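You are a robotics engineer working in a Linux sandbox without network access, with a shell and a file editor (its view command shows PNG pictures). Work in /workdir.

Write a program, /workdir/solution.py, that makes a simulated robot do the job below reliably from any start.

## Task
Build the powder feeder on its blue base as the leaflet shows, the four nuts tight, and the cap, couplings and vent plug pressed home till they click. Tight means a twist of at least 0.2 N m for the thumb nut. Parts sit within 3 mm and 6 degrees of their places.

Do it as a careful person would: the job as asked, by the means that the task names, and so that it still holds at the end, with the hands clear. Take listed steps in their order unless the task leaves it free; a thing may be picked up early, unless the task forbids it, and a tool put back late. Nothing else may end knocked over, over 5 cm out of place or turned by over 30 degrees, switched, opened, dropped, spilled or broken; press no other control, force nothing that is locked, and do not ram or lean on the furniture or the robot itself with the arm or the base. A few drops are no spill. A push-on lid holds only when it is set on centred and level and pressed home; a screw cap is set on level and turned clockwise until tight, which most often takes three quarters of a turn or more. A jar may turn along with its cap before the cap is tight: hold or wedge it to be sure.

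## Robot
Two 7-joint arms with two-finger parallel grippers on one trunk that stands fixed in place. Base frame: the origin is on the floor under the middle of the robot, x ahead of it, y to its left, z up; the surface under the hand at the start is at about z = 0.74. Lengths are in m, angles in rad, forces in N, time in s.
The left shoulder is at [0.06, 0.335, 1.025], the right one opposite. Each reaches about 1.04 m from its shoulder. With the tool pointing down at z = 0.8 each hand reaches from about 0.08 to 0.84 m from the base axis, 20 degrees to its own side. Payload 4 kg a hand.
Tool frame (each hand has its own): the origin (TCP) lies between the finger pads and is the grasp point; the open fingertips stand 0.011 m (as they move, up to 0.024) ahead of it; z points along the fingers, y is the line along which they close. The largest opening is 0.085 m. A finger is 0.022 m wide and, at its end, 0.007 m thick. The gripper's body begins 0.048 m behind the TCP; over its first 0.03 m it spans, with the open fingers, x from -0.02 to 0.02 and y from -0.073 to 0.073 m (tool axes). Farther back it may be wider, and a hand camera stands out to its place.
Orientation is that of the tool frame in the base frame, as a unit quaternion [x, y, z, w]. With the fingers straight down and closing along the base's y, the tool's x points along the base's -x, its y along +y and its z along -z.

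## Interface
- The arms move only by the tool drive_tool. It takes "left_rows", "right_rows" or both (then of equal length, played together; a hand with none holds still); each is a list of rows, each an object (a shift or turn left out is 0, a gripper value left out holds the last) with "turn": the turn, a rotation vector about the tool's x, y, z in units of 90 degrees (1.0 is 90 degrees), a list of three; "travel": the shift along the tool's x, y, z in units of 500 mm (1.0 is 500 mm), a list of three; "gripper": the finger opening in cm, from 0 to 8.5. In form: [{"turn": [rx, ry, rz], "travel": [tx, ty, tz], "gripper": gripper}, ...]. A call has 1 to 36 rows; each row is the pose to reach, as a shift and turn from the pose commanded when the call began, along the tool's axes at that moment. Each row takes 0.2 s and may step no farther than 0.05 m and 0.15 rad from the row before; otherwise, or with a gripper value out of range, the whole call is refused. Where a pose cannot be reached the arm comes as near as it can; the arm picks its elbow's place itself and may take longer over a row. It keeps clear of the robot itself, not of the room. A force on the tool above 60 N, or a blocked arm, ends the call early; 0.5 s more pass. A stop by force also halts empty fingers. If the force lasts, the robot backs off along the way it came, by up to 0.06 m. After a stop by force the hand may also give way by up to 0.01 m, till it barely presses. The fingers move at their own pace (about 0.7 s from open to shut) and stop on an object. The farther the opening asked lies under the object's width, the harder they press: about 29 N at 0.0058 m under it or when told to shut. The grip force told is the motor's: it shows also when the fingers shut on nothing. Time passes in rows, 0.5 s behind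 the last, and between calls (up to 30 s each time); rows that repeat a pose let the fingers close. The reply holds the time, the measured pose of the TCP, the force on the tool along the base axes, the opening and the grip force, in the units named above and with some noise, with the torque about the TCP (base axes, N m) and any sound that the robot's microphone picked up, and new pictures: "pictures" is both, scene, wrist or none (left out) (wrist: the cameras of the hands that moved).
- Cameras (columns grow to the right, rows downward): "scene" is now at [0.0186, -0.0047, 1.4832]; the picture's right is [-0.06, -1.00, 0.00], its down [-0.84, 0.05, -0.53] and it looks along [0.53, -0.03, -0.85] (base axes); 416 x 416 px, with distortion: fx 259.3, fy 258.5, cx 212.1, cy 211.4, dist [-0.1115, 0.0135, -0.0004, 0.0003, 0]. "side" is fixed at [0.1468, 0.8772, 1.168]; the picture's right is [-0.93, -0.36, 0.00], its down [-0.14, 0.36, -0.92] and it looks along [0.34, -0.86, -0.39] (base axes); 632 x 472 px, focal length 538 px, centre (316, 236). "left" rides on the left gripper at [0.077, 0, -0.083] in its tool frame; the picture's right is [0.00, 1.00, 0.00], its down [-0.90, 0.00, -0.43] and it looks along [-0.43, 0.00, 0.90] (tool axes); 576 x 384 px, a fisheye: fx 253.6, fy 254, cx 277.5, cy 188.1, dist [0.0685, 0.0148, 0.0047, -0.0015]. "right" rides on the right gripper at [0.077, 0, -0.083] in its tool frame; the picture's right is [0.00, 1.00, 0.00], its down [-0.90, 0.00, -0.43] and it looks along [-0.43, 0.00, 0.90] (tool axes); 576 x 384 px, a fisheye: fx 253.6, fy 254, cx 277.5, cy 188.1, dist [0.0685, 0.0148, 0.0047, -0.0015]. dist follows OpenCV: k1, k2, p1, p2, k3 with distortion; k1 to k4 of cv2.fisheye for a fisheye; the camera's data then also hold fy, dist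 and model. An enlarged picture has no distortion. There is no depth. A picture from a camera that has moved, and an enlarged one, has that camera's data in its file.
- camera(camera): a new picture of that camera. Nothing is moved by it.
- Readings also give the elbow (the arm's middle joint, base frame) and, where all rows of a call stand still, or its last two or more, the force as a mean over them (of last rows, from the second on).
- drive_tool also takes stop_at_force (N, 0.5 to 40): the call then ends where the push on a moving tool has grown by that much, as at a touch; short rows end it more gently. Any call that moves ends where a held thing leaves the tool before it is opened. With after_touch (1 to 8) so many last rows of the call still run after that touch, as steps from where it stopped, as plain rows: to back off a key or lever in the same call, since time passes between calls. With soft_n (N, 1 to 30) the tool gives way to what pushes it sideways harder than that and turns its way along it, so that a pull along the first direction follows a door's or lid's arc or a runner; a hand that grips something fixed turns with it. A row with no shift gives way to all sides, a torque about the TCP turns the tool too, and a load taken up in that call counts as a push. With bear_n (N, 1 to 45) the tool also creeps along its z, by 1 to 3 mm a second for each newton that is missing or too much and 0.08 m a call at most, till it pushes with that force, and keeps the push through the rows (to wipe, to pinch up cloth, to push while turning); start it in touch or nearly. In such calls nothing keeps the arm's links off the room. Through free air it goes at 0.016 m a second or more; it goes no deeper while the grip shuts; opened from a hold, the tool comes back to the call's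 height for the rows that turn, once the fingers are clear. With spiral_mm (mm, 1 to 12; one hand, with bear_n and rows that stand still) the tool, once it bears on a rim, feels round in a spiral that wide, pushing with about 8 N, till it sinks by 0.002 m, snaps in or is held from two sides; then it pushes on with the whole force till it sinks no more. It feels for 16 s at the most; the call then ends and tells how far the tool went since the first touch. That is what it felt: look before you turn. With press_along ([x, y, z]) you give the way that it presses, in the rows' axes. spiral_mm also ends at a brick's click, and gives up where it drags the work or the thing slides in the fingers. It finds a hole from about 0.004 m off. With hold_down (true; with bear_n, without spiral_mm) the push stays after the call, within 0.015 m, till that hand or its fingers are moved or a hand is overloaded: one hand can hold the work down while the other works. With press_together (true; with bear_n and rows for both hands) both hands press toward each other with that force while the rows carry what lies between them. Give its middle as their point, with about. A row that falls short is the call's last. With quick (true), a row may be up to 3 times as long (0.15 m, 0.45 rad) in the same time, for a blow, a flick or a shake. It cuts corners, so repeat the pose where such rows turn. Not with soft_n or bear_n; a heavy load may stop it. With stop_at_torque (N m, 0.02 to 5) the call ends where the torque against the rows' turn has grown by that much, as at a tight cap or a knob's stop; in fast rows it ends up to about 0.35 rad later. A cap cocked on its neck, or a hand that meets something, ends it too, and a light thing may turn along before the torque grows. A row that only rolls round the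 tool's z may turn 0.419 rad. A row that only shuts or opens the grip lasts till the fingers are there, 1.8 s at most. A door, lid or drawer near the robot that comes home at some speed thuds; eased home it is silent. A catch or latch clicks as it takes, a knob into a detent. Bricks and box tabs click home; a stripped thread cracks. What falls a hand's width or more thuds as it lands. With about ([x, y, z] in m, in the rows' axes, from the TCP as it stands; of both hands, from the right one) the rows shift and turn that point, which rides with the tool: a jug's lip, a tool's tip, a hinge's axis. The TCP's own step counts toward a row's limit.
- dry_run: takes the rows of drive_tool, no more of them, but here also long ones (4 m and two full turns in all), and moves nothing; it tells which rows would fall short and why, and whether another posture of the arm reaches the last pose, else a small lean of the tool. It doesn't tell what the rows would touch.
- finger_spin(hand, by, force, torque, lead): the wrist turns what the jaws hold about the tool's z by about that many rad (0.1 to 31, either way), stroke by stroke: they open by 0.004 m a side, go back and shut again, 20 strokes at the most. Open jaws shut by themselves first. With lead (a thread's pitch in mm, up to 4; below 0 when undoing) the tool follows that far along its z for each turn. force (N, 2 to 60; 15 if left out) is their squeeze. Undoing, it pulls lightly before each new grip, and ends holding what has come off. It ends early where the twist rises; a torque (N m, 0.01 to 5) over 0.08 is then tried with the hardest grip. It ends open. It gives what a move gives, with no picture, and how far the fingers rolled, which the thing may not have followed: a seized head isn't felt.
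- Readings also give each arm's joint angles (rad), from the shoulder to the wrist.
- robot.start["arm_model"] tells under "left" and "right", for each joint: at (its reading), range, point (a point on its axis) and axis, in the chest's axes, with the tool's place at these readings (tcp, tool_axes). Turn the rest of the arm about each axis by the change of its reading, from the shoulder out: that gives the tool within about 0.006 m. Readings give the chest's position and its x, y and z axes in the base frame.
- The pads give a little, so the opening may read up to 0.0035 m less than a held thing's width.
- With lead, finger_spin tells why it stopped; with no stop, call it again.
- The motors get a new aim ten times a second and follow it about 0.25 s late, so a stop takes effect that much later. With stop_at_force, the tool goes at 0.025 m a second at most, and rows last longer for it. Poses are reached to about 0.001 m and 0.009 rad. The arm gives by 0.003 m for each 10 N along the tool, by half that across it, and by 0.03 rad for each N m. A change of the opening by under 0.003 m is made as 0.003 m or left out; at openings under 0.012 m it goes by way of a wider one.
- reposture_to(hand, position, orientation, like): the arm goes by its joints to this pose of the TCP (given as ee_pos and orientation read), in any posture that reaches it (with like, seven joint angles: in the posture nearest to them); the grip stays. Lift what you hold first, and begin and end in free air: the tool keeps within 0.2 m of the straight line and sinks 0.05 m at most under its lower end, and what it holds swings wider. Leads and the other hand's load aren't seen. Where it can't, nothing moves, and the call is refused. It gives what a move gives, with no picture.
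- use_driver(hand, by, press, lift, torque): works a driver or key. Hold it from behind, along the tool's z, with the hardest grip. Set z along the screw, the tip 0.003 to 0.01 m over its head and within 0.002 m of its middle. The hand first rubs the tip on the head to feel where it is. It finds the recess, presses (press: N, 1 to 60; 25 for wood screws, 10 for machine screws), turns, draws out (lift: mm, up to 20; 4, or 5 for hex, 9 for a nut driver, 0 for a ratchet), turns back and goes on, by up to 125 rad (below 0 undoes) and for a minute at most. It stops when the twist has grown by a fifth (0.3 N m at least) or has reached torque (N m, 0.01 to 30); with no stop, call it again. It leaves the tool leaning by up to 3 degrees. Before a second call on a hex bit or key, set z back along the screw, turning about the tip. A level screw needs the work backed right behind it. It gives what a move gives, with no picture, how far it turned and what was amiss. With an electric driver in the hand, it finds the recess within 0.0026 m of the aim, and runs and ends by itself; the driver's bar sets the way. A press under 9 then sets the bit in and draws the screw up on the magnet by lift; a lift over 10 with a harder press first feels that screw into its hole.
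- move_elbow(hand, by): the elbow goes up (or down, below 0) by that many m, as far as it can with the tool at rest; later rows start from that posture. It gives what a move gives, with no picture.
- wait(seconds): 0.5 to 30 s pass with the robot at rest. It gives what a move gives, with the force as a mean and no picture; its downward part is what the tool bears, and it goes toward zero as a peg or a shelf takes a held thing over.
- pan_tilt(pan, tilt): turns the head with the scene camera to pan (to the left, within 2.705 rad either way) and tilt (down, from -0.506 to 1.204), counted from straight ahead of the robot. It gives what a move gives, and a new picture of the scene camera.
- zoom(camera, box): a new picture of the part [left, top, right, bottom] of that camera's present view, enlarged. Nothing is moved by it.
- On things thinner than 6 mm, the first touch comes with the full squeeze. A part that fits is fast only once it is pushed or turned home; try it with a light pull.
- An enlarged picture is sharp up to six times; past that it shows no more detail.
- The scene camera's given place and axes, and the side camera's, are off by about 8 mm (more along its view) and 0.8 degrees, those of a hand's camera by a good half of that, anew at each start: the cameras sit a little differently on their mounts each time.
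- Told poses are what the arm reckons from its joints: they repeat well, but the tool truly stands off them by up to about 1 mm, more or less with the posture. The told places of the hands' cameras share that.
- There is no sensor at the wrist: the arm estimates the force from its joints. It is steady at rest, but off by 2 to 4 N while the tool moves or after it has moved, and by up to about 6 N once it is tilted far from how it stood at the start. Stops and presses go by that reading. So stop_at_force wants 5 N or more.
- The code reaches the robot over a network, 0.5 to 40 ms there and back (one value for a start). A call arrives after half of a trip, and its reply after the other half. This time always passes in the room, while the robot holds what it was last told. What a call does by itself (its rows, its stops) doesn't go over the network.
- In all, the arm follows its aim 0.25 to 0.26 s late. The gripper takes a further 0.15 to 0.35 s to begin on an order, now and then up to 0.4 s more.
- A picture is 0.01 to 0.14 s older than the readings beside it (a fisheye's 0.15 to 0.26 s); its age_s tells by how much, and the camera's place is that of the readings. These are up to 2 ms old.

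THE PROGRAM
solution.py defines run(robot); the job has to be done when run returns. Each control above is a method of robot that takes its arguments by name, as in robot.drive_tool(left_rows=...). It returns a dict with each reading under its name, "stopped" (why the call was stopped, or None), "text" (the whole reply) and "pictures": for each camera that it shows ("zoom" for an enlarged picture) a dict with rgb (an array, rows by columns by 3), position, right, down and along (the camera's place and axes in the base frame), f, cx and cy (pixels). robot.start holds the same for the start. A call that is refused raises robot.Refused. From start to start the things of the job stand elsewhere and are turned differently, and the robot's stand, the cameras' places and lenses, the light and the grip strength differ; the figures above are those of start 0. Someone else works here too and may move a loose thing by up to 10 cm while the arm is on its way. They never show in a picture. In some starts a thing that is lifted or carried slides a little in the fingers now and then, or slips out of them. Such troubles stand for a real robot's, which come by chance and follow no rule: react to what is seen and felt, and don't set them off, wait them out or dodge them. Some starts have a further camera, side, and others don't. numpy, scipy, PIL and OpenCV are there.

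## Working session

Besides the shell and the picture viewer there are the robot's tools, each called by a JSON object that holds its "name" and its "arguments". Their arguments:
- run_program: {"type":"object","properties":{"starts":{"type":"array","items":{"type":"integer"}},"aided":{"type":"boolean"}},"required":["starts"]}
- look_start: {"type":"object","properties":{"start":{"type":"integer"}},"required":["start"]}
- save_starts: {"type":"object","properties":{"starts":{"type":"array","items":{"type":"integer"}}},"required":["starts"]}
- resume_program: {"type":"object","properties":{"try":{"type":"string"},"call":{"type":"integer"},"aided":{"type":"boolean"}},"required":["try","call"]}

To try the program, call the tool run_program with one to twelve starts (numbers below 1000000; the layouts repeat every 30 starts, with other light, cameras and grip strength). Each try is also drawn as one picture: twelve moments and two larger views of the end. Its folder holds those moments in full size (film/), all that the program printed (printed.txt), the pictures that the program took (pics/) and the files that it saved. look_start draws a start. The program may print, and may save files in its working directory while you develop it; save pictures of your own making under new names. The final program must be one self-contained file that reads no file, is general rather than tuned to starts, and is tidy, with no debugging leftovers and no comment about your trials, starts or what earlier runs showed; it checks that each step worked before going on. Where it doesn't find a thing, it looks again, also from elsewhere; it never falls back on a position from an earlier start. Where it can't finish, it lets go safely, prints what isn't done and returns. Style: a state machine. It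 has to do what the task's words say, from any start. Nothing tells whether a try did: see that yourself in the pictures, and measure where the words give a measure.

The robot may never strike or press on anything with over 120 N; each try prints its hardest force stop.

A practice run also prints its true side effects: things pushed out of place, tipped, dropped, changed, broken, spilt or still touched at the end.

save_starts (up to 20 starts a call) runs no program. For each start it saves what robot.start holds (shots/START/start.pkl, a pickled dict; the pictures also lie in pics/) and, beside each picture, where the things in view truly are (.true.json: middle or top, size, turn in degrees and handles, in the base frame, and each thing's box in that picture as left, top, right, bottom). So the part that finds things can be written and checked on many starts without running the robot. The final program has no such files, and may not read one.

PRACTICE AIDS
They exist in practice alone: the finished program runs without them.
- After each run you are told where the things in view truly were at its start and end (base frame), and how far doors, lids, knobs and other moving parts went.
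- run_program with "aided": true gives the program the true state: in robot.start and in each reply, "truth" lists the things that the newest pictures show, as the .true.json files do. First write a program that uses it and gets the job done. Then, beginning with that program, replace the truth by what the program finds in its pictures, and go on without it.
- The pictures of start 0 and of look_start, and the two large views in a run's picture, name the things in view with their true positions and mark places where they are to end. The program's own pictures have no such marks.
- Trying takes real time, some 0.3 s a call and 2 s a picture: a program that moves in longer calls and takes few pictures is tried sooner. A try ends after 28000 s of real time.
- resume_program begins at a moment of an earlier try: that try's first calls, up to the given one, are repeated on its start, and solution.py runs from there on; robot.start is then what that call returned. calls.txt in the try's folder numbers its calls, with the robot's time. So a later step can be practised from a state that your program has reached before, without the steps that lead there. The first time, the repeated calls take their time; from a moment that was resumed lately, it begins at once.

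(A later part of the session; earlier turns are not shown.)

```bash
cd /workdir; cat dev/exp1.py dev/devlib.py; cat /tmp/t9.py
```

```text
def fit(model, pose, views, reach, others=(), yaws=(0,), zs=(0,), spread=(2,2,2,0,0,0), fine=None):
    step = fine or max(0.5, reach/8)
    grid = lattice(reach, step)
    poses = [raised(pose,z) @ turn_z(y*DEG) for y in yaws for z in zs]
    sc = scan(model, poses, views, grid, step, others)
    k, g = np.unravel_index(sc.argmax(), sc.shape)
    p = polish(model, frame(grid[g]) @ poses[k], views, spread, others)
    return p, support(model, p, views, others)

def travel(arm, goal, z=900):
    a = arm.pose.copy(); a[2,3] = max(a[2,3], z); b = goal.copy(); b[2,3] = max(b[2,3], z)
    want = arm.posture(goal)[2]
    path0 = between(a, b)
    r = arm.roll; prev = arm.posture(a)[2]
    for p in path0:
        cur = arm.posture(p)[2]; r += wrap(cur-prev); prev = cur
    extra = 0 if abs(r-want) < math.pi else math.copysign(2*math.pi, want-r)
    path = between(arm.pose, a) + between(a, b, extra_roll=extra) + between(b, goal)
    ok = arm.drive(path)
    if arm.miss(goal) > 1.5: arm.move(goal)
    log('travel miss %.1f' % arm.miss(goal), 'pred', np.array(arm.posture(goal)), 'roll', arm.roll)

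def top_view(tool, point, height):
    p = tool.copy(); p[:3,3] = point + Z*height - (tool[:3,:3] @ place(TOLD_MOUNT))*[1,1,0]
    return p

def creep(arm, goal, gaps, **kw):
    for gap in gaps:
        arm.move(raised(goal, gap), **kw)
        log('   gap', gap, 'err', place(arm.pose)-place(raised(goal, gap)), rotvec(arm.pose @ inverse(goal))*1000)

def pick(arm, name, model, guess, width, floor, yaw, at=(0,0), yaws=(0,), sp=(2,2,2,0,0,0), margin=18, world_yaw=True):
    def grasp(p):
        y = yaw if world_yaw else yaw+heading(p)
        c = apply(p, (at[0], at[1], 0)) if not callable(at) else place(p)+at(y)
        return pointing_down(c + Z*(floor+fingertip(width)), y)
    top = model.high[2]
    travel(arm, top_view(grasp(guess), place(guess), max(top+45, 100)))
    v1 = arm.look(apply(guess, model.middle), model.radius+10)
    p, s = fit(model, guess, [v1], 6, yaws=yaws, spread=sp); log(name, 'top', show(p), s); draw(v1, [(model, p)], name=name+'_top')
    arm.drive(between(arm.pose, raised(grasp(p), top-floor+25)), opening=min(85, width+margin))
    v2 = arm.look(apply(p, model.middle), model.radius+4)
    q = polish(model, p, [v2], sp); log(name, 'obl', show(q), support(model, q, [v2]))
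    if support(model, q, [v2]) < 0.4:
        travel(arm, top_view(grasp(p), place(p), 160))
        v = arm.look(place(p), 150); p, s = fit(model, p, [v], 100, fine=2.5); log('refound', show(p), s)
        return pick(arm, name, model, p, width, floor, yaw, at, yaws, sp, margin, world_yaw)
    p = polish(model, p, [v1, v2], sp); log(name, 'both', show(p), support(model, p, [v1]), support(model, p, [v2])); draw(v2, [(model, p)], name=name+'_obl')
    g = grasp(p)
    creep(arm, g, (8, 0))
    arm.set_opening(max(0, width-10))
    v3 = arm.look(apply(p, model.middle), model.radius+4)
    q = polish(model, p, [v3], (1,1,0,0,0,sp[5])); log(name, 'shut', show(q), support(model, q, [v3]), 'w', arm.opening)
    held = inverse(v3.tool) @ q; log('held', place(held))
    arm.move(raised(arm.pose, 40))
    return in_hand(arm, name, model, held, sp[5])

def in_hand(arm, name, model, held, yaw_spread=0):
    v = arm.look(apply(arm.pose @ held, model.middle), model.radius+4)
    p0 = v.tool @ held
    ax = v.tool[:3,:3]
    free = polish(model, p0, [v], (2,2,2,.05,.05,yaw_spread), axes=ax)
    q = polish(model, p0, [v], (.3,.3,.1,0.002,.02,yaw_spread), axes=ax)
    log(name, 'in hand: free', place(inverse(v.tool) @ free)-place(held), rotvec(inverse(p0) @ free)/DEG, support(model, free, [v]), 'tight', place(inverse(v.tool) @ q)-place(held), rotvec(inverse(p0) @ q)/DEG, support(model, q, [v]))
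    draw(v, [(model, q)], name=name+'_hand')
    return inverse(v.tool) @ q

def align(arm, name, model, held, rmodel, rpose, seat, entry, others, clear, ryaw=.05, yaw_spread=0, radius=None):
    def goal(rp): return (rp @ seat) @ inverse(held)
    g = goal(rpose)
    pt = place(rpose @ seat)
    travel(arm, top_view(g, pt, max(g[2,3]+entry+15, clear)-pt[2]), z=clear)
    v1 = arm.look(pt, radius or rmodel.radius, [(model, held)])
    sp = (2,2,2,0,0,ryaw)
    p, s = fit(rmodel, rpose, [v1], 4, others, spread=sp); log(name, 'recv top', show(p), s); draw(v1, [(rmodel, p)], others, name=name+'_rtop')
    a = raised(goal(p), entry+15); a2 = a.copy(); a2[2,3] = max(a[2,3], arm.pose[2,3])
    arm.drive(between(arm.pose, a2)+between(a2, a))
    held = in_hand(arm, name, model, held, yaw_spread)
    v2 = arm.look(pt, radius or rmodel.radius, [(model, held)])
    q = polish(rmodel, p, [v2], sp, others); log(name, 'recv obl', show(q), support(rmodel, q, [v2], others))
    p = polish(rmodel, p, [v1, v2], sp, others); log(name, 'recv both', show(p), support(rmodel, p, [v1], others), support(rmodel, p, [v2], others)); draw(v2, [(rmodel, p)], others, name=name+'_robl')
    g = goal(p)
    creep(arm, g, (entry+6, entry+1.5))
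    return p, held, g

def sink(arm, g, past=1.0, step=3, force=8):
    f0 = arm.force
    ok = arm.drive(between(arm.pose, raised(g, -past), step), stop_at_force=force)
    log('sink', ok, 'err', place(arm.pose)-place(g), 'dF', arm.force-f0)

def release(arm, name, model, pose, width, others, up=50, margin=14, yaw_spread=0):
    arm.set_opening(min(85, width+margin))
    arm.move(raised(arm.pose, up))
    v = arm.look(apply(pose, model.middle), model.radius+6)
    q = polish(model, pose, [v], (1,1,1,.02,.02,yaw_spread), others); log(name, 'placed', place(q)-place(pose), rotvec(q @ inverse(pose))/DEG, support(model, q, [v], others))
    draw(v, [(model, q)], others, name=name+'_done')
    return q

def seat_with_yaw(rpose, seat, held, yaw, period=0):
    "turn the seat about its axis so that the tool's camera points to yaw"
    d = wrap(yaw - heading(rpose @ seat @ inverse(held)))
    if period: d = round(d/period)*period
    return seat @ turn_z(d)

def roll_rows(arm, angle, travel=0.0, step=0.41, opening=None, lead_in=0, **kw):
    n = max(1, math.ceil(abs(angle)/step))
    rows = [{'turn': [0,0,angle*t/(90*DEG)], 'travel': [0,0,travel*t/500]} for t in [0]*lead_in+list(np.arange(1,n+1)/n)]
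    if opening is not None: rows[0]['gripper'] = opening/10
    try:
        arm.note(arm.robot.drive_tool(**{f'{arm.side}_rows': rows}, **kw))
    except arm.robot.Refused as e:
        log('refused', e); arm.note(arm.robot.drive_tool(**{f'{arm.side}_rows': rows}, quick=True, **kw))
    log('   roll %.2f' % arm.roll, 'torque', np.array(arm.reply[arm.side+'_ft_torque'])*1000, np.array(arm.reply[arm.side+'_joint angles']))

NUT2 = Model([Lathe([(4.3,3),(13.8,3),(13.8,15),(4.3,15)],'b')])
def nut_height(arm, axis, z):
    v = arm.look(axis + Z*(z+10), 26)
    p0 = level(axis + Z*z)
    g = lattice((1,1,3),.5,(X,Y,Z)); sc = scan(NUT2,[p0],[v],g,.5); p = polish(NUT2, frame(g[sc.argmax()]) @ p0, [v], (.2,.2,1,0,0,0))
    log('nut at', place(p)-axis, support(NUT2,p,[v]), 'tool', place(arm.pose)-axis); draw(v, [(NUT2,p)], name='nut')
    return p[2,3]-axis[2]

def run_down(arm, axis, z, until, torque):
    "axis: stud axis at the seat's level; z: nut above it"
    for k in range(9):
        arm.set_opening(36)
        roll_rows(arm, -2.85-arm.roll)
        goal = pointing_down(axis + Z*(z + 3.5 + fingertip(27)), heading(arm.pose))
        arm.move(goal)
        z = nut_height(arm, axis, z)
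        if z < until+0.15: break
        angle = min(5.7, (z-until)*2*math.pi/1.25)
        arm.set_opening(20)
        r0 = arm.roll
        roll_rows(arm, angle, angle*1.25/2/math.pi + (1 if k == 0 else 0), stop_at_torque=torque)
        z -= (arm.roll-r0)*1.25/2/math.pi
        if arm.reply['stopped']: break
    return z

def tighten(arm, torque):
    for k in range(2):
        arm.set_opening(36); roll_rows(arm, -1.0-arm.roll); arm.set_opening(0)
        roll_rows(arm, 0)
        roll_rows(arm, 2.0, step=0.07, stop_at_torque=torque)
        nut_height(arm, place(arm.pose)*[1,1,0]+Z*832.6, 0)
    arm.set_opening(40)
import glob,pickle,sys,os,time
from PIL import Image
for _f in sorted(glob.glob('/workdir/src/[0-9]*.py')):
    exec(compile(open(_f).read(),_f,'exec'))
np.set_printoptions(precision=2,suppress=True,linewidth=160)
def tile(ims,cols,path='/tmp/m.png',scale=1):
    ims=[cv2.resize(i,None,fx=scale,fy=scale,interpolation=cv2.INTER_AREA) if scale!=1 else i for i in ims]
    h=max(i.shape[0] for i in ims);w=max(i.shape[1] for i in ims)
    W=np.zeros((h*((len(ims)+cols-1)//cols),w*cols,3),np.uint8)
    for k,i in enumerate(ims):
        if i.ndim==2: i=np.dstack([i]*3)
        W[h*(k//cols):h*(k//cols)+i.shape[0],w*(k%cols):w*(k%cols)+i.shape[1]]=i
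    Image.fromarray(W).save(path)
def label(im,t,y=16):
    im=np.ascontiguousarray(im).copy(); cv2.putText(im,str(t),(4,y),0,.55,(0,0,0),3); cv2.putText(im,str(t),(4,y),0,.55,(255,255,0),1); return im
def draw(view,things,others=(),up=1,col=True):
    im=cv2.resize(view.rgb,None,fx=up,fy=up,interpolation=cv2.INTER_CUBIC) if up!=1 else view.rgb.copy()
    for m,p in things:
        o=Outline(view,m,p,[t for t in things if t[0] is not m or t[1] is not p]+list(others))
        if not len(o): continue
        off,w=o.offsets(3)
        for u,a,b in zip(o.uv,off,w):
            c=(0,255,0) if b>0.2 and abs(a)<1.3 else (255,0,255)
            if up==1: im[int(u[1]),int(u[0])]=c
            else: cv2.circle(im,(int(u[0]*up),int(u[1]*up)),1,c,-1)
    return im
def ortho(view,pose,half,res,z=0):
    g=np.arange(-half,half,res)+res/2
    xx,yy=np.meshgrid(g,-g)
    return sample(view.rgb,view.project(apply(pose,np.dstack([xx,yy,np.full_like(xx,z)]))))
from scipy.spatial import cKDTree
def fit_dims(build,P,pose,views,spread=(3,3,0,0,0,.1),reaches=(2,1.5,1,1,.7,.5,.4,.3,.3),sp=2.0,fixed=(),others=(),vfree=0.15):
    "P: dict of params; each view gets a little own shift"
    P=dict(P); names=[n for n in P if n not in fixed]; n=len(names); nv=len(views)
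    S=np.r_[spread,[sp]*n,[vfree]*(3*nv)]; tot=np.zeros(len(S)); dv=np.zeros((nv,3))
    for reach in reaches:
        m=build(**P); ms=[build(**{**P,k:P[k]+1e-4}) for k in names]
        rows=[];offs=[];ws=[]
        for iv,v in enumerate(views):
            pv=shift(*dv[iv])@pose
            o=Outline(v,m,pv,others)
            if len(o)<5: continue
            px=max(reach*o.scale,1.5); a,w=o.offsets(px)
            eye=apply(inverse(pv),v.eye); L=m.edges(eye,5.0/o.scale)[0]; idx=cKDTree(L).query(o.local)[1]
            sl=o.slopes(place(pv)); J=np.zeros((len(o),n+3*nv))
            for j,mm in enumerate(ms):
                L2=mm.edges(eye,5.0/o.scale)[0]
                if len(L2)!=len(L): continue
                J[:,j]=(((L2[idx]-L[idx])/1e-4)@pose[:3,:3].T*sl[:,:3]).sum(1)
            J[:,n+3*iv:n+3*iv+3]=sl[:,:3]
            rows.append(np.hstack([sl,J])*S/px);offs.append(a/px);ws.append(w)
        ch=robust_step(np.vstack(rows),np.concatenate(offs),np.concatenate(ws),tot); tot+=ch; ch=ch*S
        pose=moved(pose,ch[:6]); dv+=ch[6+n:].reshape(-1,3)
        for j,k in enumerate(names): P[k]+=ch[6+j]
    m=build(**P)
    print({k:round(float(x),2) for k,x in P.items()},place(pose),round(heading(pose)/DEG,2),'sup',np.array([support(m,shift(*d)@pose,[v],others) for v,d in zip(views,dv)]))
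    return P,pose,m,dv
import json
def load_view(run,n,mount=None,riders=()):
    f=glob.glob(f'/workdir/runs/{run:03d}_*/pics/{n:03d}_zoom.png')[0]
    d=json.load(open(f[:-3]+'json')); d['rgb']=np.array(Image.open(f).convert('RGB'))
    return View(d,TOLD_MOUNT if mount is None else mount,riders)
def load_survey(s,run=15):
    d=pickle.load(open(f'/workdir/runs/{run:03d}_start{s}/survey.pkl','rb')); V=[]
    for x in d['views']:
        v=View.__new__(View); v.__dict__.update(x); v.riders=[(finger_shadow(x['opening']),v.tool)]; V.append(v)
    for h in('left','right'):
        W=[v for v in V if v.side==h]; w=wood_tint(W)
        for v in W: v.wood=w
    return V
def truth(s):
    return json.load(open(glob.glob(f'/workdir/shots/{s%30}/pics/*scene.true.json')[0]))['things']

def mosaic(V,fn=lambda v:v.rgb,res=1.5,z=740,div=1):
    xx,yy=np.meshgrid(np.arange(1050,150,-res),np.arange(750,-750,-res),indexing='ij'); P=np.dstack([xx,yy,np.full_like(xx,z)]).reshape(-1,3)
    acc=None; ws=np.zeros(len(P))+1e-12
    for v in V:
        k=v.shows(P); d=unit(P[k]-v.eye); w=(-d[:,2])**40
        val=sample(fn(v),v.project(P[k])/div).reshape(k.sum(),-1)
        if acc is None: acc=np.zeros((len(P),val.shape[1]))
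        acc[k]+=val*w[:,None]; ws[k]+=w
    return (acc/ws[:,None]).reshape(xx.shape+(-1,))
TNAME={'feeder drive base':'base','glide ring':'glide ring','metering disc':'disc','chamber ring':'chamber ring','chamber cover':'cover','white spreader shoe':'white shoe','black suction shoe':'black shoe','hopper funnel':'funnel','stirrer cone':'stirrer','sight tube':'sight tube','powder sieve':'sieve','hopper lid':'lid','red hub cap':'cap','thumb nut':'nut'}
def stations_of(V):
    S=[]
    for v in V:
        if S and np.linalg.norm(S[-1][0].eye-v.eye)<5: S[-1].append(v)
        else: S.append([v])
    return [Station(x) for x in S]
exec(open('/workdir/dev/devlib.py').read())
cv2.setNumThreads(1)
for s in map(int,sys.argv[2:]):
    V=load_survey(s,int(sys.argv[1])); t0=time.time(); S=stations_of(V); W=World(); W.extent=table_extent(S); W.leaflet=find_leaflet(S); lf=W.leaflet
    W.find_missing(S); T=truth(s)
    print('==',s,*W.extent,None if lf is None else (place(lf)[:2],round(heading(lf)/DEG,1)),'%.1fs'%(time.time()-t0),' '.join('%.0f'%(100*t.score) for t in W.things if t.pose is not None))
    nn=0
    for th in W.things:
        k=th.kind
        if th.pose is None: print('   ',k.name,'NONE'); continue
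        c=th.middle; tt=[t for t in T if TNAME[t['name']]==k.name]; lean=angle_between(th.pose[:3,2],Z)/DEG
        e=min([(np.linalg.norm(1000*np.array(t['centre'][:2])-c[:2]),wrap(heading(th.pose)-t['yaw']*DEG,2*math.pi/max(k.turns,1))/DEG if k.turns else 0) for t in tt],default=(0,0))
        bad=e[0]>4 or abs(e[1])>10
        if k.name=='nut' and bad: nn+=1; bad=nn>1
        if bad or th.score<.55 or (lean>1)!=(k.name.split()[-1] in('coupling','plug')): print(f'    {k.name:16s} {th.score:.2f} {c} lean {lean:.0f} yaw {heading(th.pose)/DEG:.0f} err {e[0]:.1f} {e[1]:.0f}')
    pickle.dump(({i:t.pose for i,t in enumerate(W.things)},W.extent,W.leaflet),open(f'/workdir/dev/worlds/{s}.pkl','wb'))
    im=mosaic(V).astype(np.uint8).copy(); Image.fromarray(im).save(f'/workdir/dev/worlds/{s}.jpg')
```

View /workdir/dev/worlds/10.jpg

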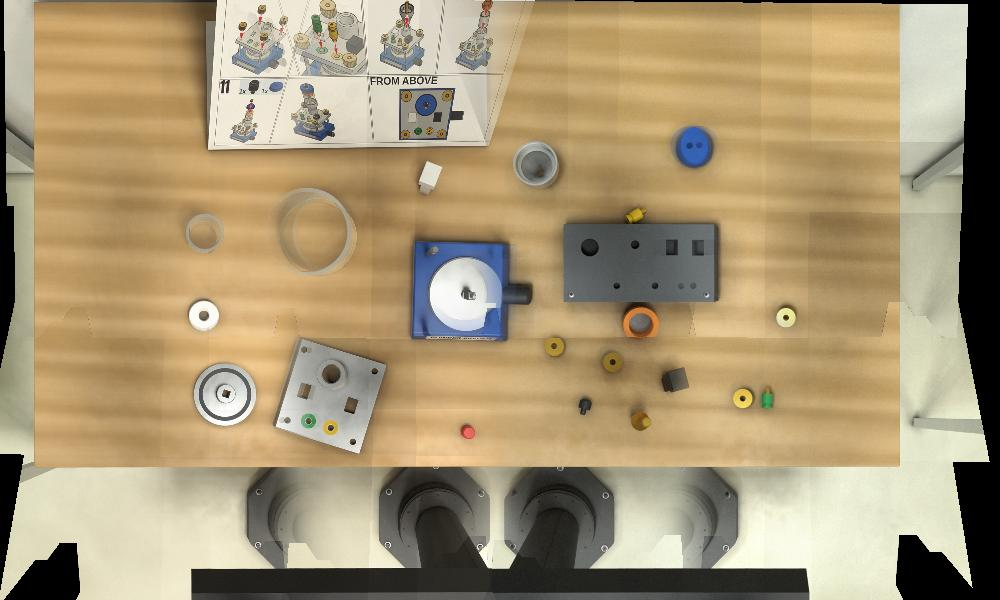

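View /workdir/start0/pics/000_side.png

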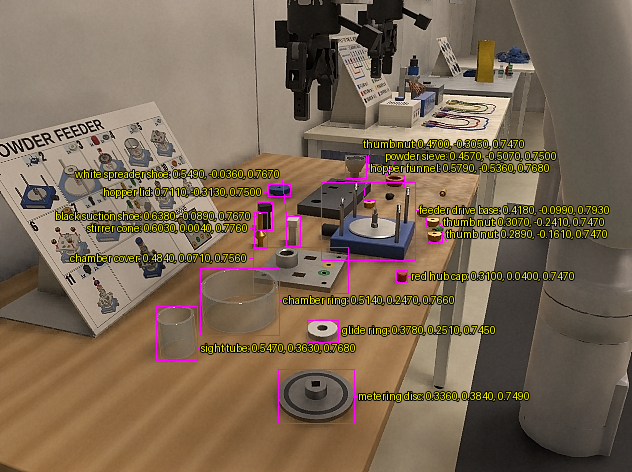

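```bash
cd /workdir; ls runs; grep -h -i -E "finge|snap|nut at|bear" runs/01[0-4]*/log.txt | cut -c1-420 | head -50
```

```text
003_start0
004_start0
005_start0
006_start0
007_start0
008_start0
009_start0
010_start0
011_start0
012_start0
013_start0
014_start0
015_start1
015_start12
015_start2
015_start21
015_start25
015_start3
015_start4
015_start5
015_start6
015_start7
015_start8
015_start9
016_start10
016_start11
016_start13
016_start14
016_start15
016_start16
016_start17
016_start18
016_start19
016_start20
016_start22
016_start23
106 103s   drive l n10 {'bear_n': 20} [ 401.  -100.5  830.3] F [-4.8  7.2 20.6] w18.0 g25 j [ 1.41  0.97 -1.12] left joints allow a turn about the tool's z of: [4.712, -2.793] | heard: snap
86 87s   drive l n10 {'bear_n': 20} [ 401.6 -100.2  828.5] F [-2.5  7.3 18.6] w18.0 g24 j [ 1.43  0.97 -1.22] heard: snap
86 87s pressed [ 0.3   0.   -1.68] {'stopped': None, 'time': 86.7, "left joints allow a turn about the tool's z of": [4.712, -2.793], 'chest position': [-0.0004, 0.0002, 1.0246], 'chest axes': [[1.0, 0.0, 0.0003], [0.0, 1.0, -0.0002], [-0.0003, 0.0002, 1.0]], 'head pan, tilt': [-0.063, 1.007], 'heard': 'snap', 'pictures': {}}
64 248s   finge r n0 {'hand': 'right', 'by': 20, 'force': 15, 'torque': 0.3, 'lead': 1.25} [ 349.2 -157.7  860.9] F [-0.2  0.4 -0.4] w40.8 g0 j [ 2.15  1.04 -3.06] fingers rolled: 16.057 | strokes: 6
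64 248s z [-0.24 -0.33  1.77] None ['stopped', 'text', 'time', 'chest position', 'chest axes', 'head pan, tilt', 'fingers rolled', 'strokes', 'pictures']
67 310s   finge r n0 {'hand': 'right', 'by': 20, 'force': 15, 'torque': 0.3, 'lead': 1.25} [ 349.3 -157.9  857.6] F [ 0.2  1.  -0.6] w40.8 g0 j [ 2.17  1.   -3.06] fingers rolled: 12.566 | strokes: 5
67 310s z [-0.14 -0.53 -1.53] None ['stopped', 'text', 'time', 'chest position', 'chest axes', 'head pan, tilt', 'fingers rolled', 'strokes', 'pictures']
70 390s   finge r n0 {'hand': 'right', 'by': 20, 'force': 15, 'torque': 0.3, 'lead': 1.25} [ 349.  -157.4  855.5] F [-1.1  0.4  0.4] w40.4 g0 j [ 2.16  0.67 -0.94] fingers rolled: 9.547 | strokes: 8 | stopped: it turns too hard, or the strokes slip, at about 0.24 N m
70 390s z [-0.44 -0.03 -3.63] it turns too hard, or the strokes slip, at about 0.24 N m ['stopped', 'text', 'time', 'chest position', 'chest axes', 'head pan, tilt', 'fingers rolled', 'strokes', 'pictures']
73 408s   finge r n0 {'hand': 'right', 'by': 20, 'force': 15, 'torque': 0.3, 'lead': 1.25} [ 349.  -157.4  855.3] F [-0.5 -0.2  0.3] w40.8 g0 j [ 2.17  0.68 -1.38] fingers rolled: 1.204 | strokes: 2 | stopped: the twist at the wrist rose to the torque asked for
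73 408s z [-0.44 -0.03 -3.83] the twist at the wrist rose to the torque asked for ['stopped', 'text', 'time', 'chest position', 'chest axes', 'head pan, tilt', 'fingers rolled', 'strokes', 'pictures']
9 190s nut at [-1.   -0.92  9.36] 0.23707046278214416 tool [ 1.2  -0.45 34.7 ]
16 204s nut at [-1.   -0.49 10.59] 0.08438892355158742 tool [-0.5  -0.45 35.2 ]
23 217s nut at [-0.51 -0.5   6.89] 0.09191933204283079 tool [-0.5   0.85 37.1 ]
56 251s nut at [0.85 0.4  7.7 ] 0.8324995221717945 tool [-0.48  0.21 34.19]
65 267s nut at [ 0.53  0.09 -3.22] 0.4207233121409154 tool [ 0.   0.  32.1]
72 279s nut at [-0.94  0.97  4.19] 0.7635410015841265 tool [ 0.   0.  32.8]
```

```bash
cd /workdir; python -c "
import pickle,numpy as np
s=pickle.load(open('shots/0/start.pkl','rb'))
print(s.keys())
for k,v in s['arm_model']['right'].items(): print(k,np.round(v,3).tolist())
"; tail -n 32 runs/016_start10/log.txt | cut -c1-900 | tail -n 26
```

```text
dict_keys(['stopped', 'text', 'time', 'left_ee_pos', 'left_orientation', 'left_wrist_force', 'left_ft_torque', 'left_grip_width', 'left_grasp_force', 'left_joint angles', 'left_elbow', 'right_ee_pos', 'right_orientation', 'right_wrist_force', 'right_ft_torque', 'right_grip_width', 'right_grasp_force', 'right_joint angles', 'right_elbow', 'chest position', 'chest axes', 'head pan, tilt', 'pictures', 'arm_model'])
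at [-0.801, 0.621, -1.511, 1.562, 0.621, 1.541, 2.428]
range [[-3.054, 3.054], [-2.199, 2.199], [-3.054, 3.054], [0.035, 2.531], [-3.054, 3.054], [-2.042, 2.042], [-3.054, 3.054]]
point [[0.06, -0.33, -0.128], [0.056, -0.334, 0.0], [0.137, -0.426, 0.171], [0.219, -0.51, 0.346], [0.372, -0.369, 0.344], [0.452, -0.3, 0.341], [0.452, -0.299, 0.174]]
axis [[0.0, 0.0, 1.0], [0.718, 0.696, 0.0], [-0.405, 0.418, -0.813], [-0.522, 0.624, 0.581], [-0.754, -0.656, 0.027], [-0.656, 0.754, -0.001], [-0.002, -0.001, 1.0]]
114 104s   drive l n1  [ 329.9  519.5 1049.4] F [-0.7 -1.3  1.1] w84.8 g0 j [1.78 1.29 0.61] 
114 104s travel miss 1.2 pred [467.91   1.32   0.36] roll 0.607
114 104s {'stopped': None, 'text': 'right hand would fall short: row 2 (row 2: joint 4, 6 at its end (1 is at the shoulder); short by 0.444 m and 0.995 rad; no clear posture reaches the last pose from here)', 'right hand would fall short': 'row 2 (row 2: joint 4, 6 at its end (1 is at the shoulder); short by 0.444 m and 0.995 rad; no clear posture reaches the last pose from here)', 'pictures': {}}
114 104s {'stopped': None, 'text': 'every row is in reach', 'every row is in reach': '', 'pictures': {}}
114 104s time: 65.4
left_ee_pos: [0.3295, 0.5195, 1.0497]
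left_orientation: [1.0, -0.001, 0.001, 0.002]
left_wrist_force: [0.4, 1.1, -0.2]
left_ft_torque: [-0.3, 0.15, 0.02]
left_grip_width: 0.0848
left_grasp_force: 0.1
left_joint angles: [-0.449, 0.059, 0.183, 1.787, -0.016, 1.295, 0.637]
left_elbow: [0.081, 0.346, 1.445]
right_ee_pos: [0.3302, -0.5196, 1.0498]
right_orientation: [1.0, -0.001, 0.002, 0.002]
right_wrist_force: [0.5, -2.4, 0.4]
right_ft_torque: [0.35, 0.07, -0.04]
right_grip_width: 0.0848
right_grasp_force: 0.0
right_joint angles: [-1.246, 0.101, -0.691, 1.766, 0.068, 1.293, 0.538]
right_elbow: [0.0659, -0.369, 1.4441]
right joints allow a turn about the tool's z of: [3.665, -3.665]
chest position: [-0.0, -0.0001, 1.0247]
chest axes: [[1.0, 0.0, 0.0], [0.0, 1.0, 0.0], [0.0, 0.0, 1.0]]
head pan, tilt: [0.108, 1.004]
114 104s ENDTraceback (most recent call last):
  File "<string>", line 5, in <module>
    for k,v in s['arm_model']['right'].items(): print(k,np.round(v,3).tolist())
                                                        ~~~~~~~~^^^^^
    return _wrapfunc(a, 'round', decimals=decimals, out=out)
    return _wrapit(obj, method, *args, **kwds)
    result = getattr(arr, method)(*args, **kwds)
numpy._core._exceptions._UFuncOutputCastingError: Cannot cast ufunc 'multiply' output from dtype('float64') to dtype('bool') with casting rule 'same_kind'
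```

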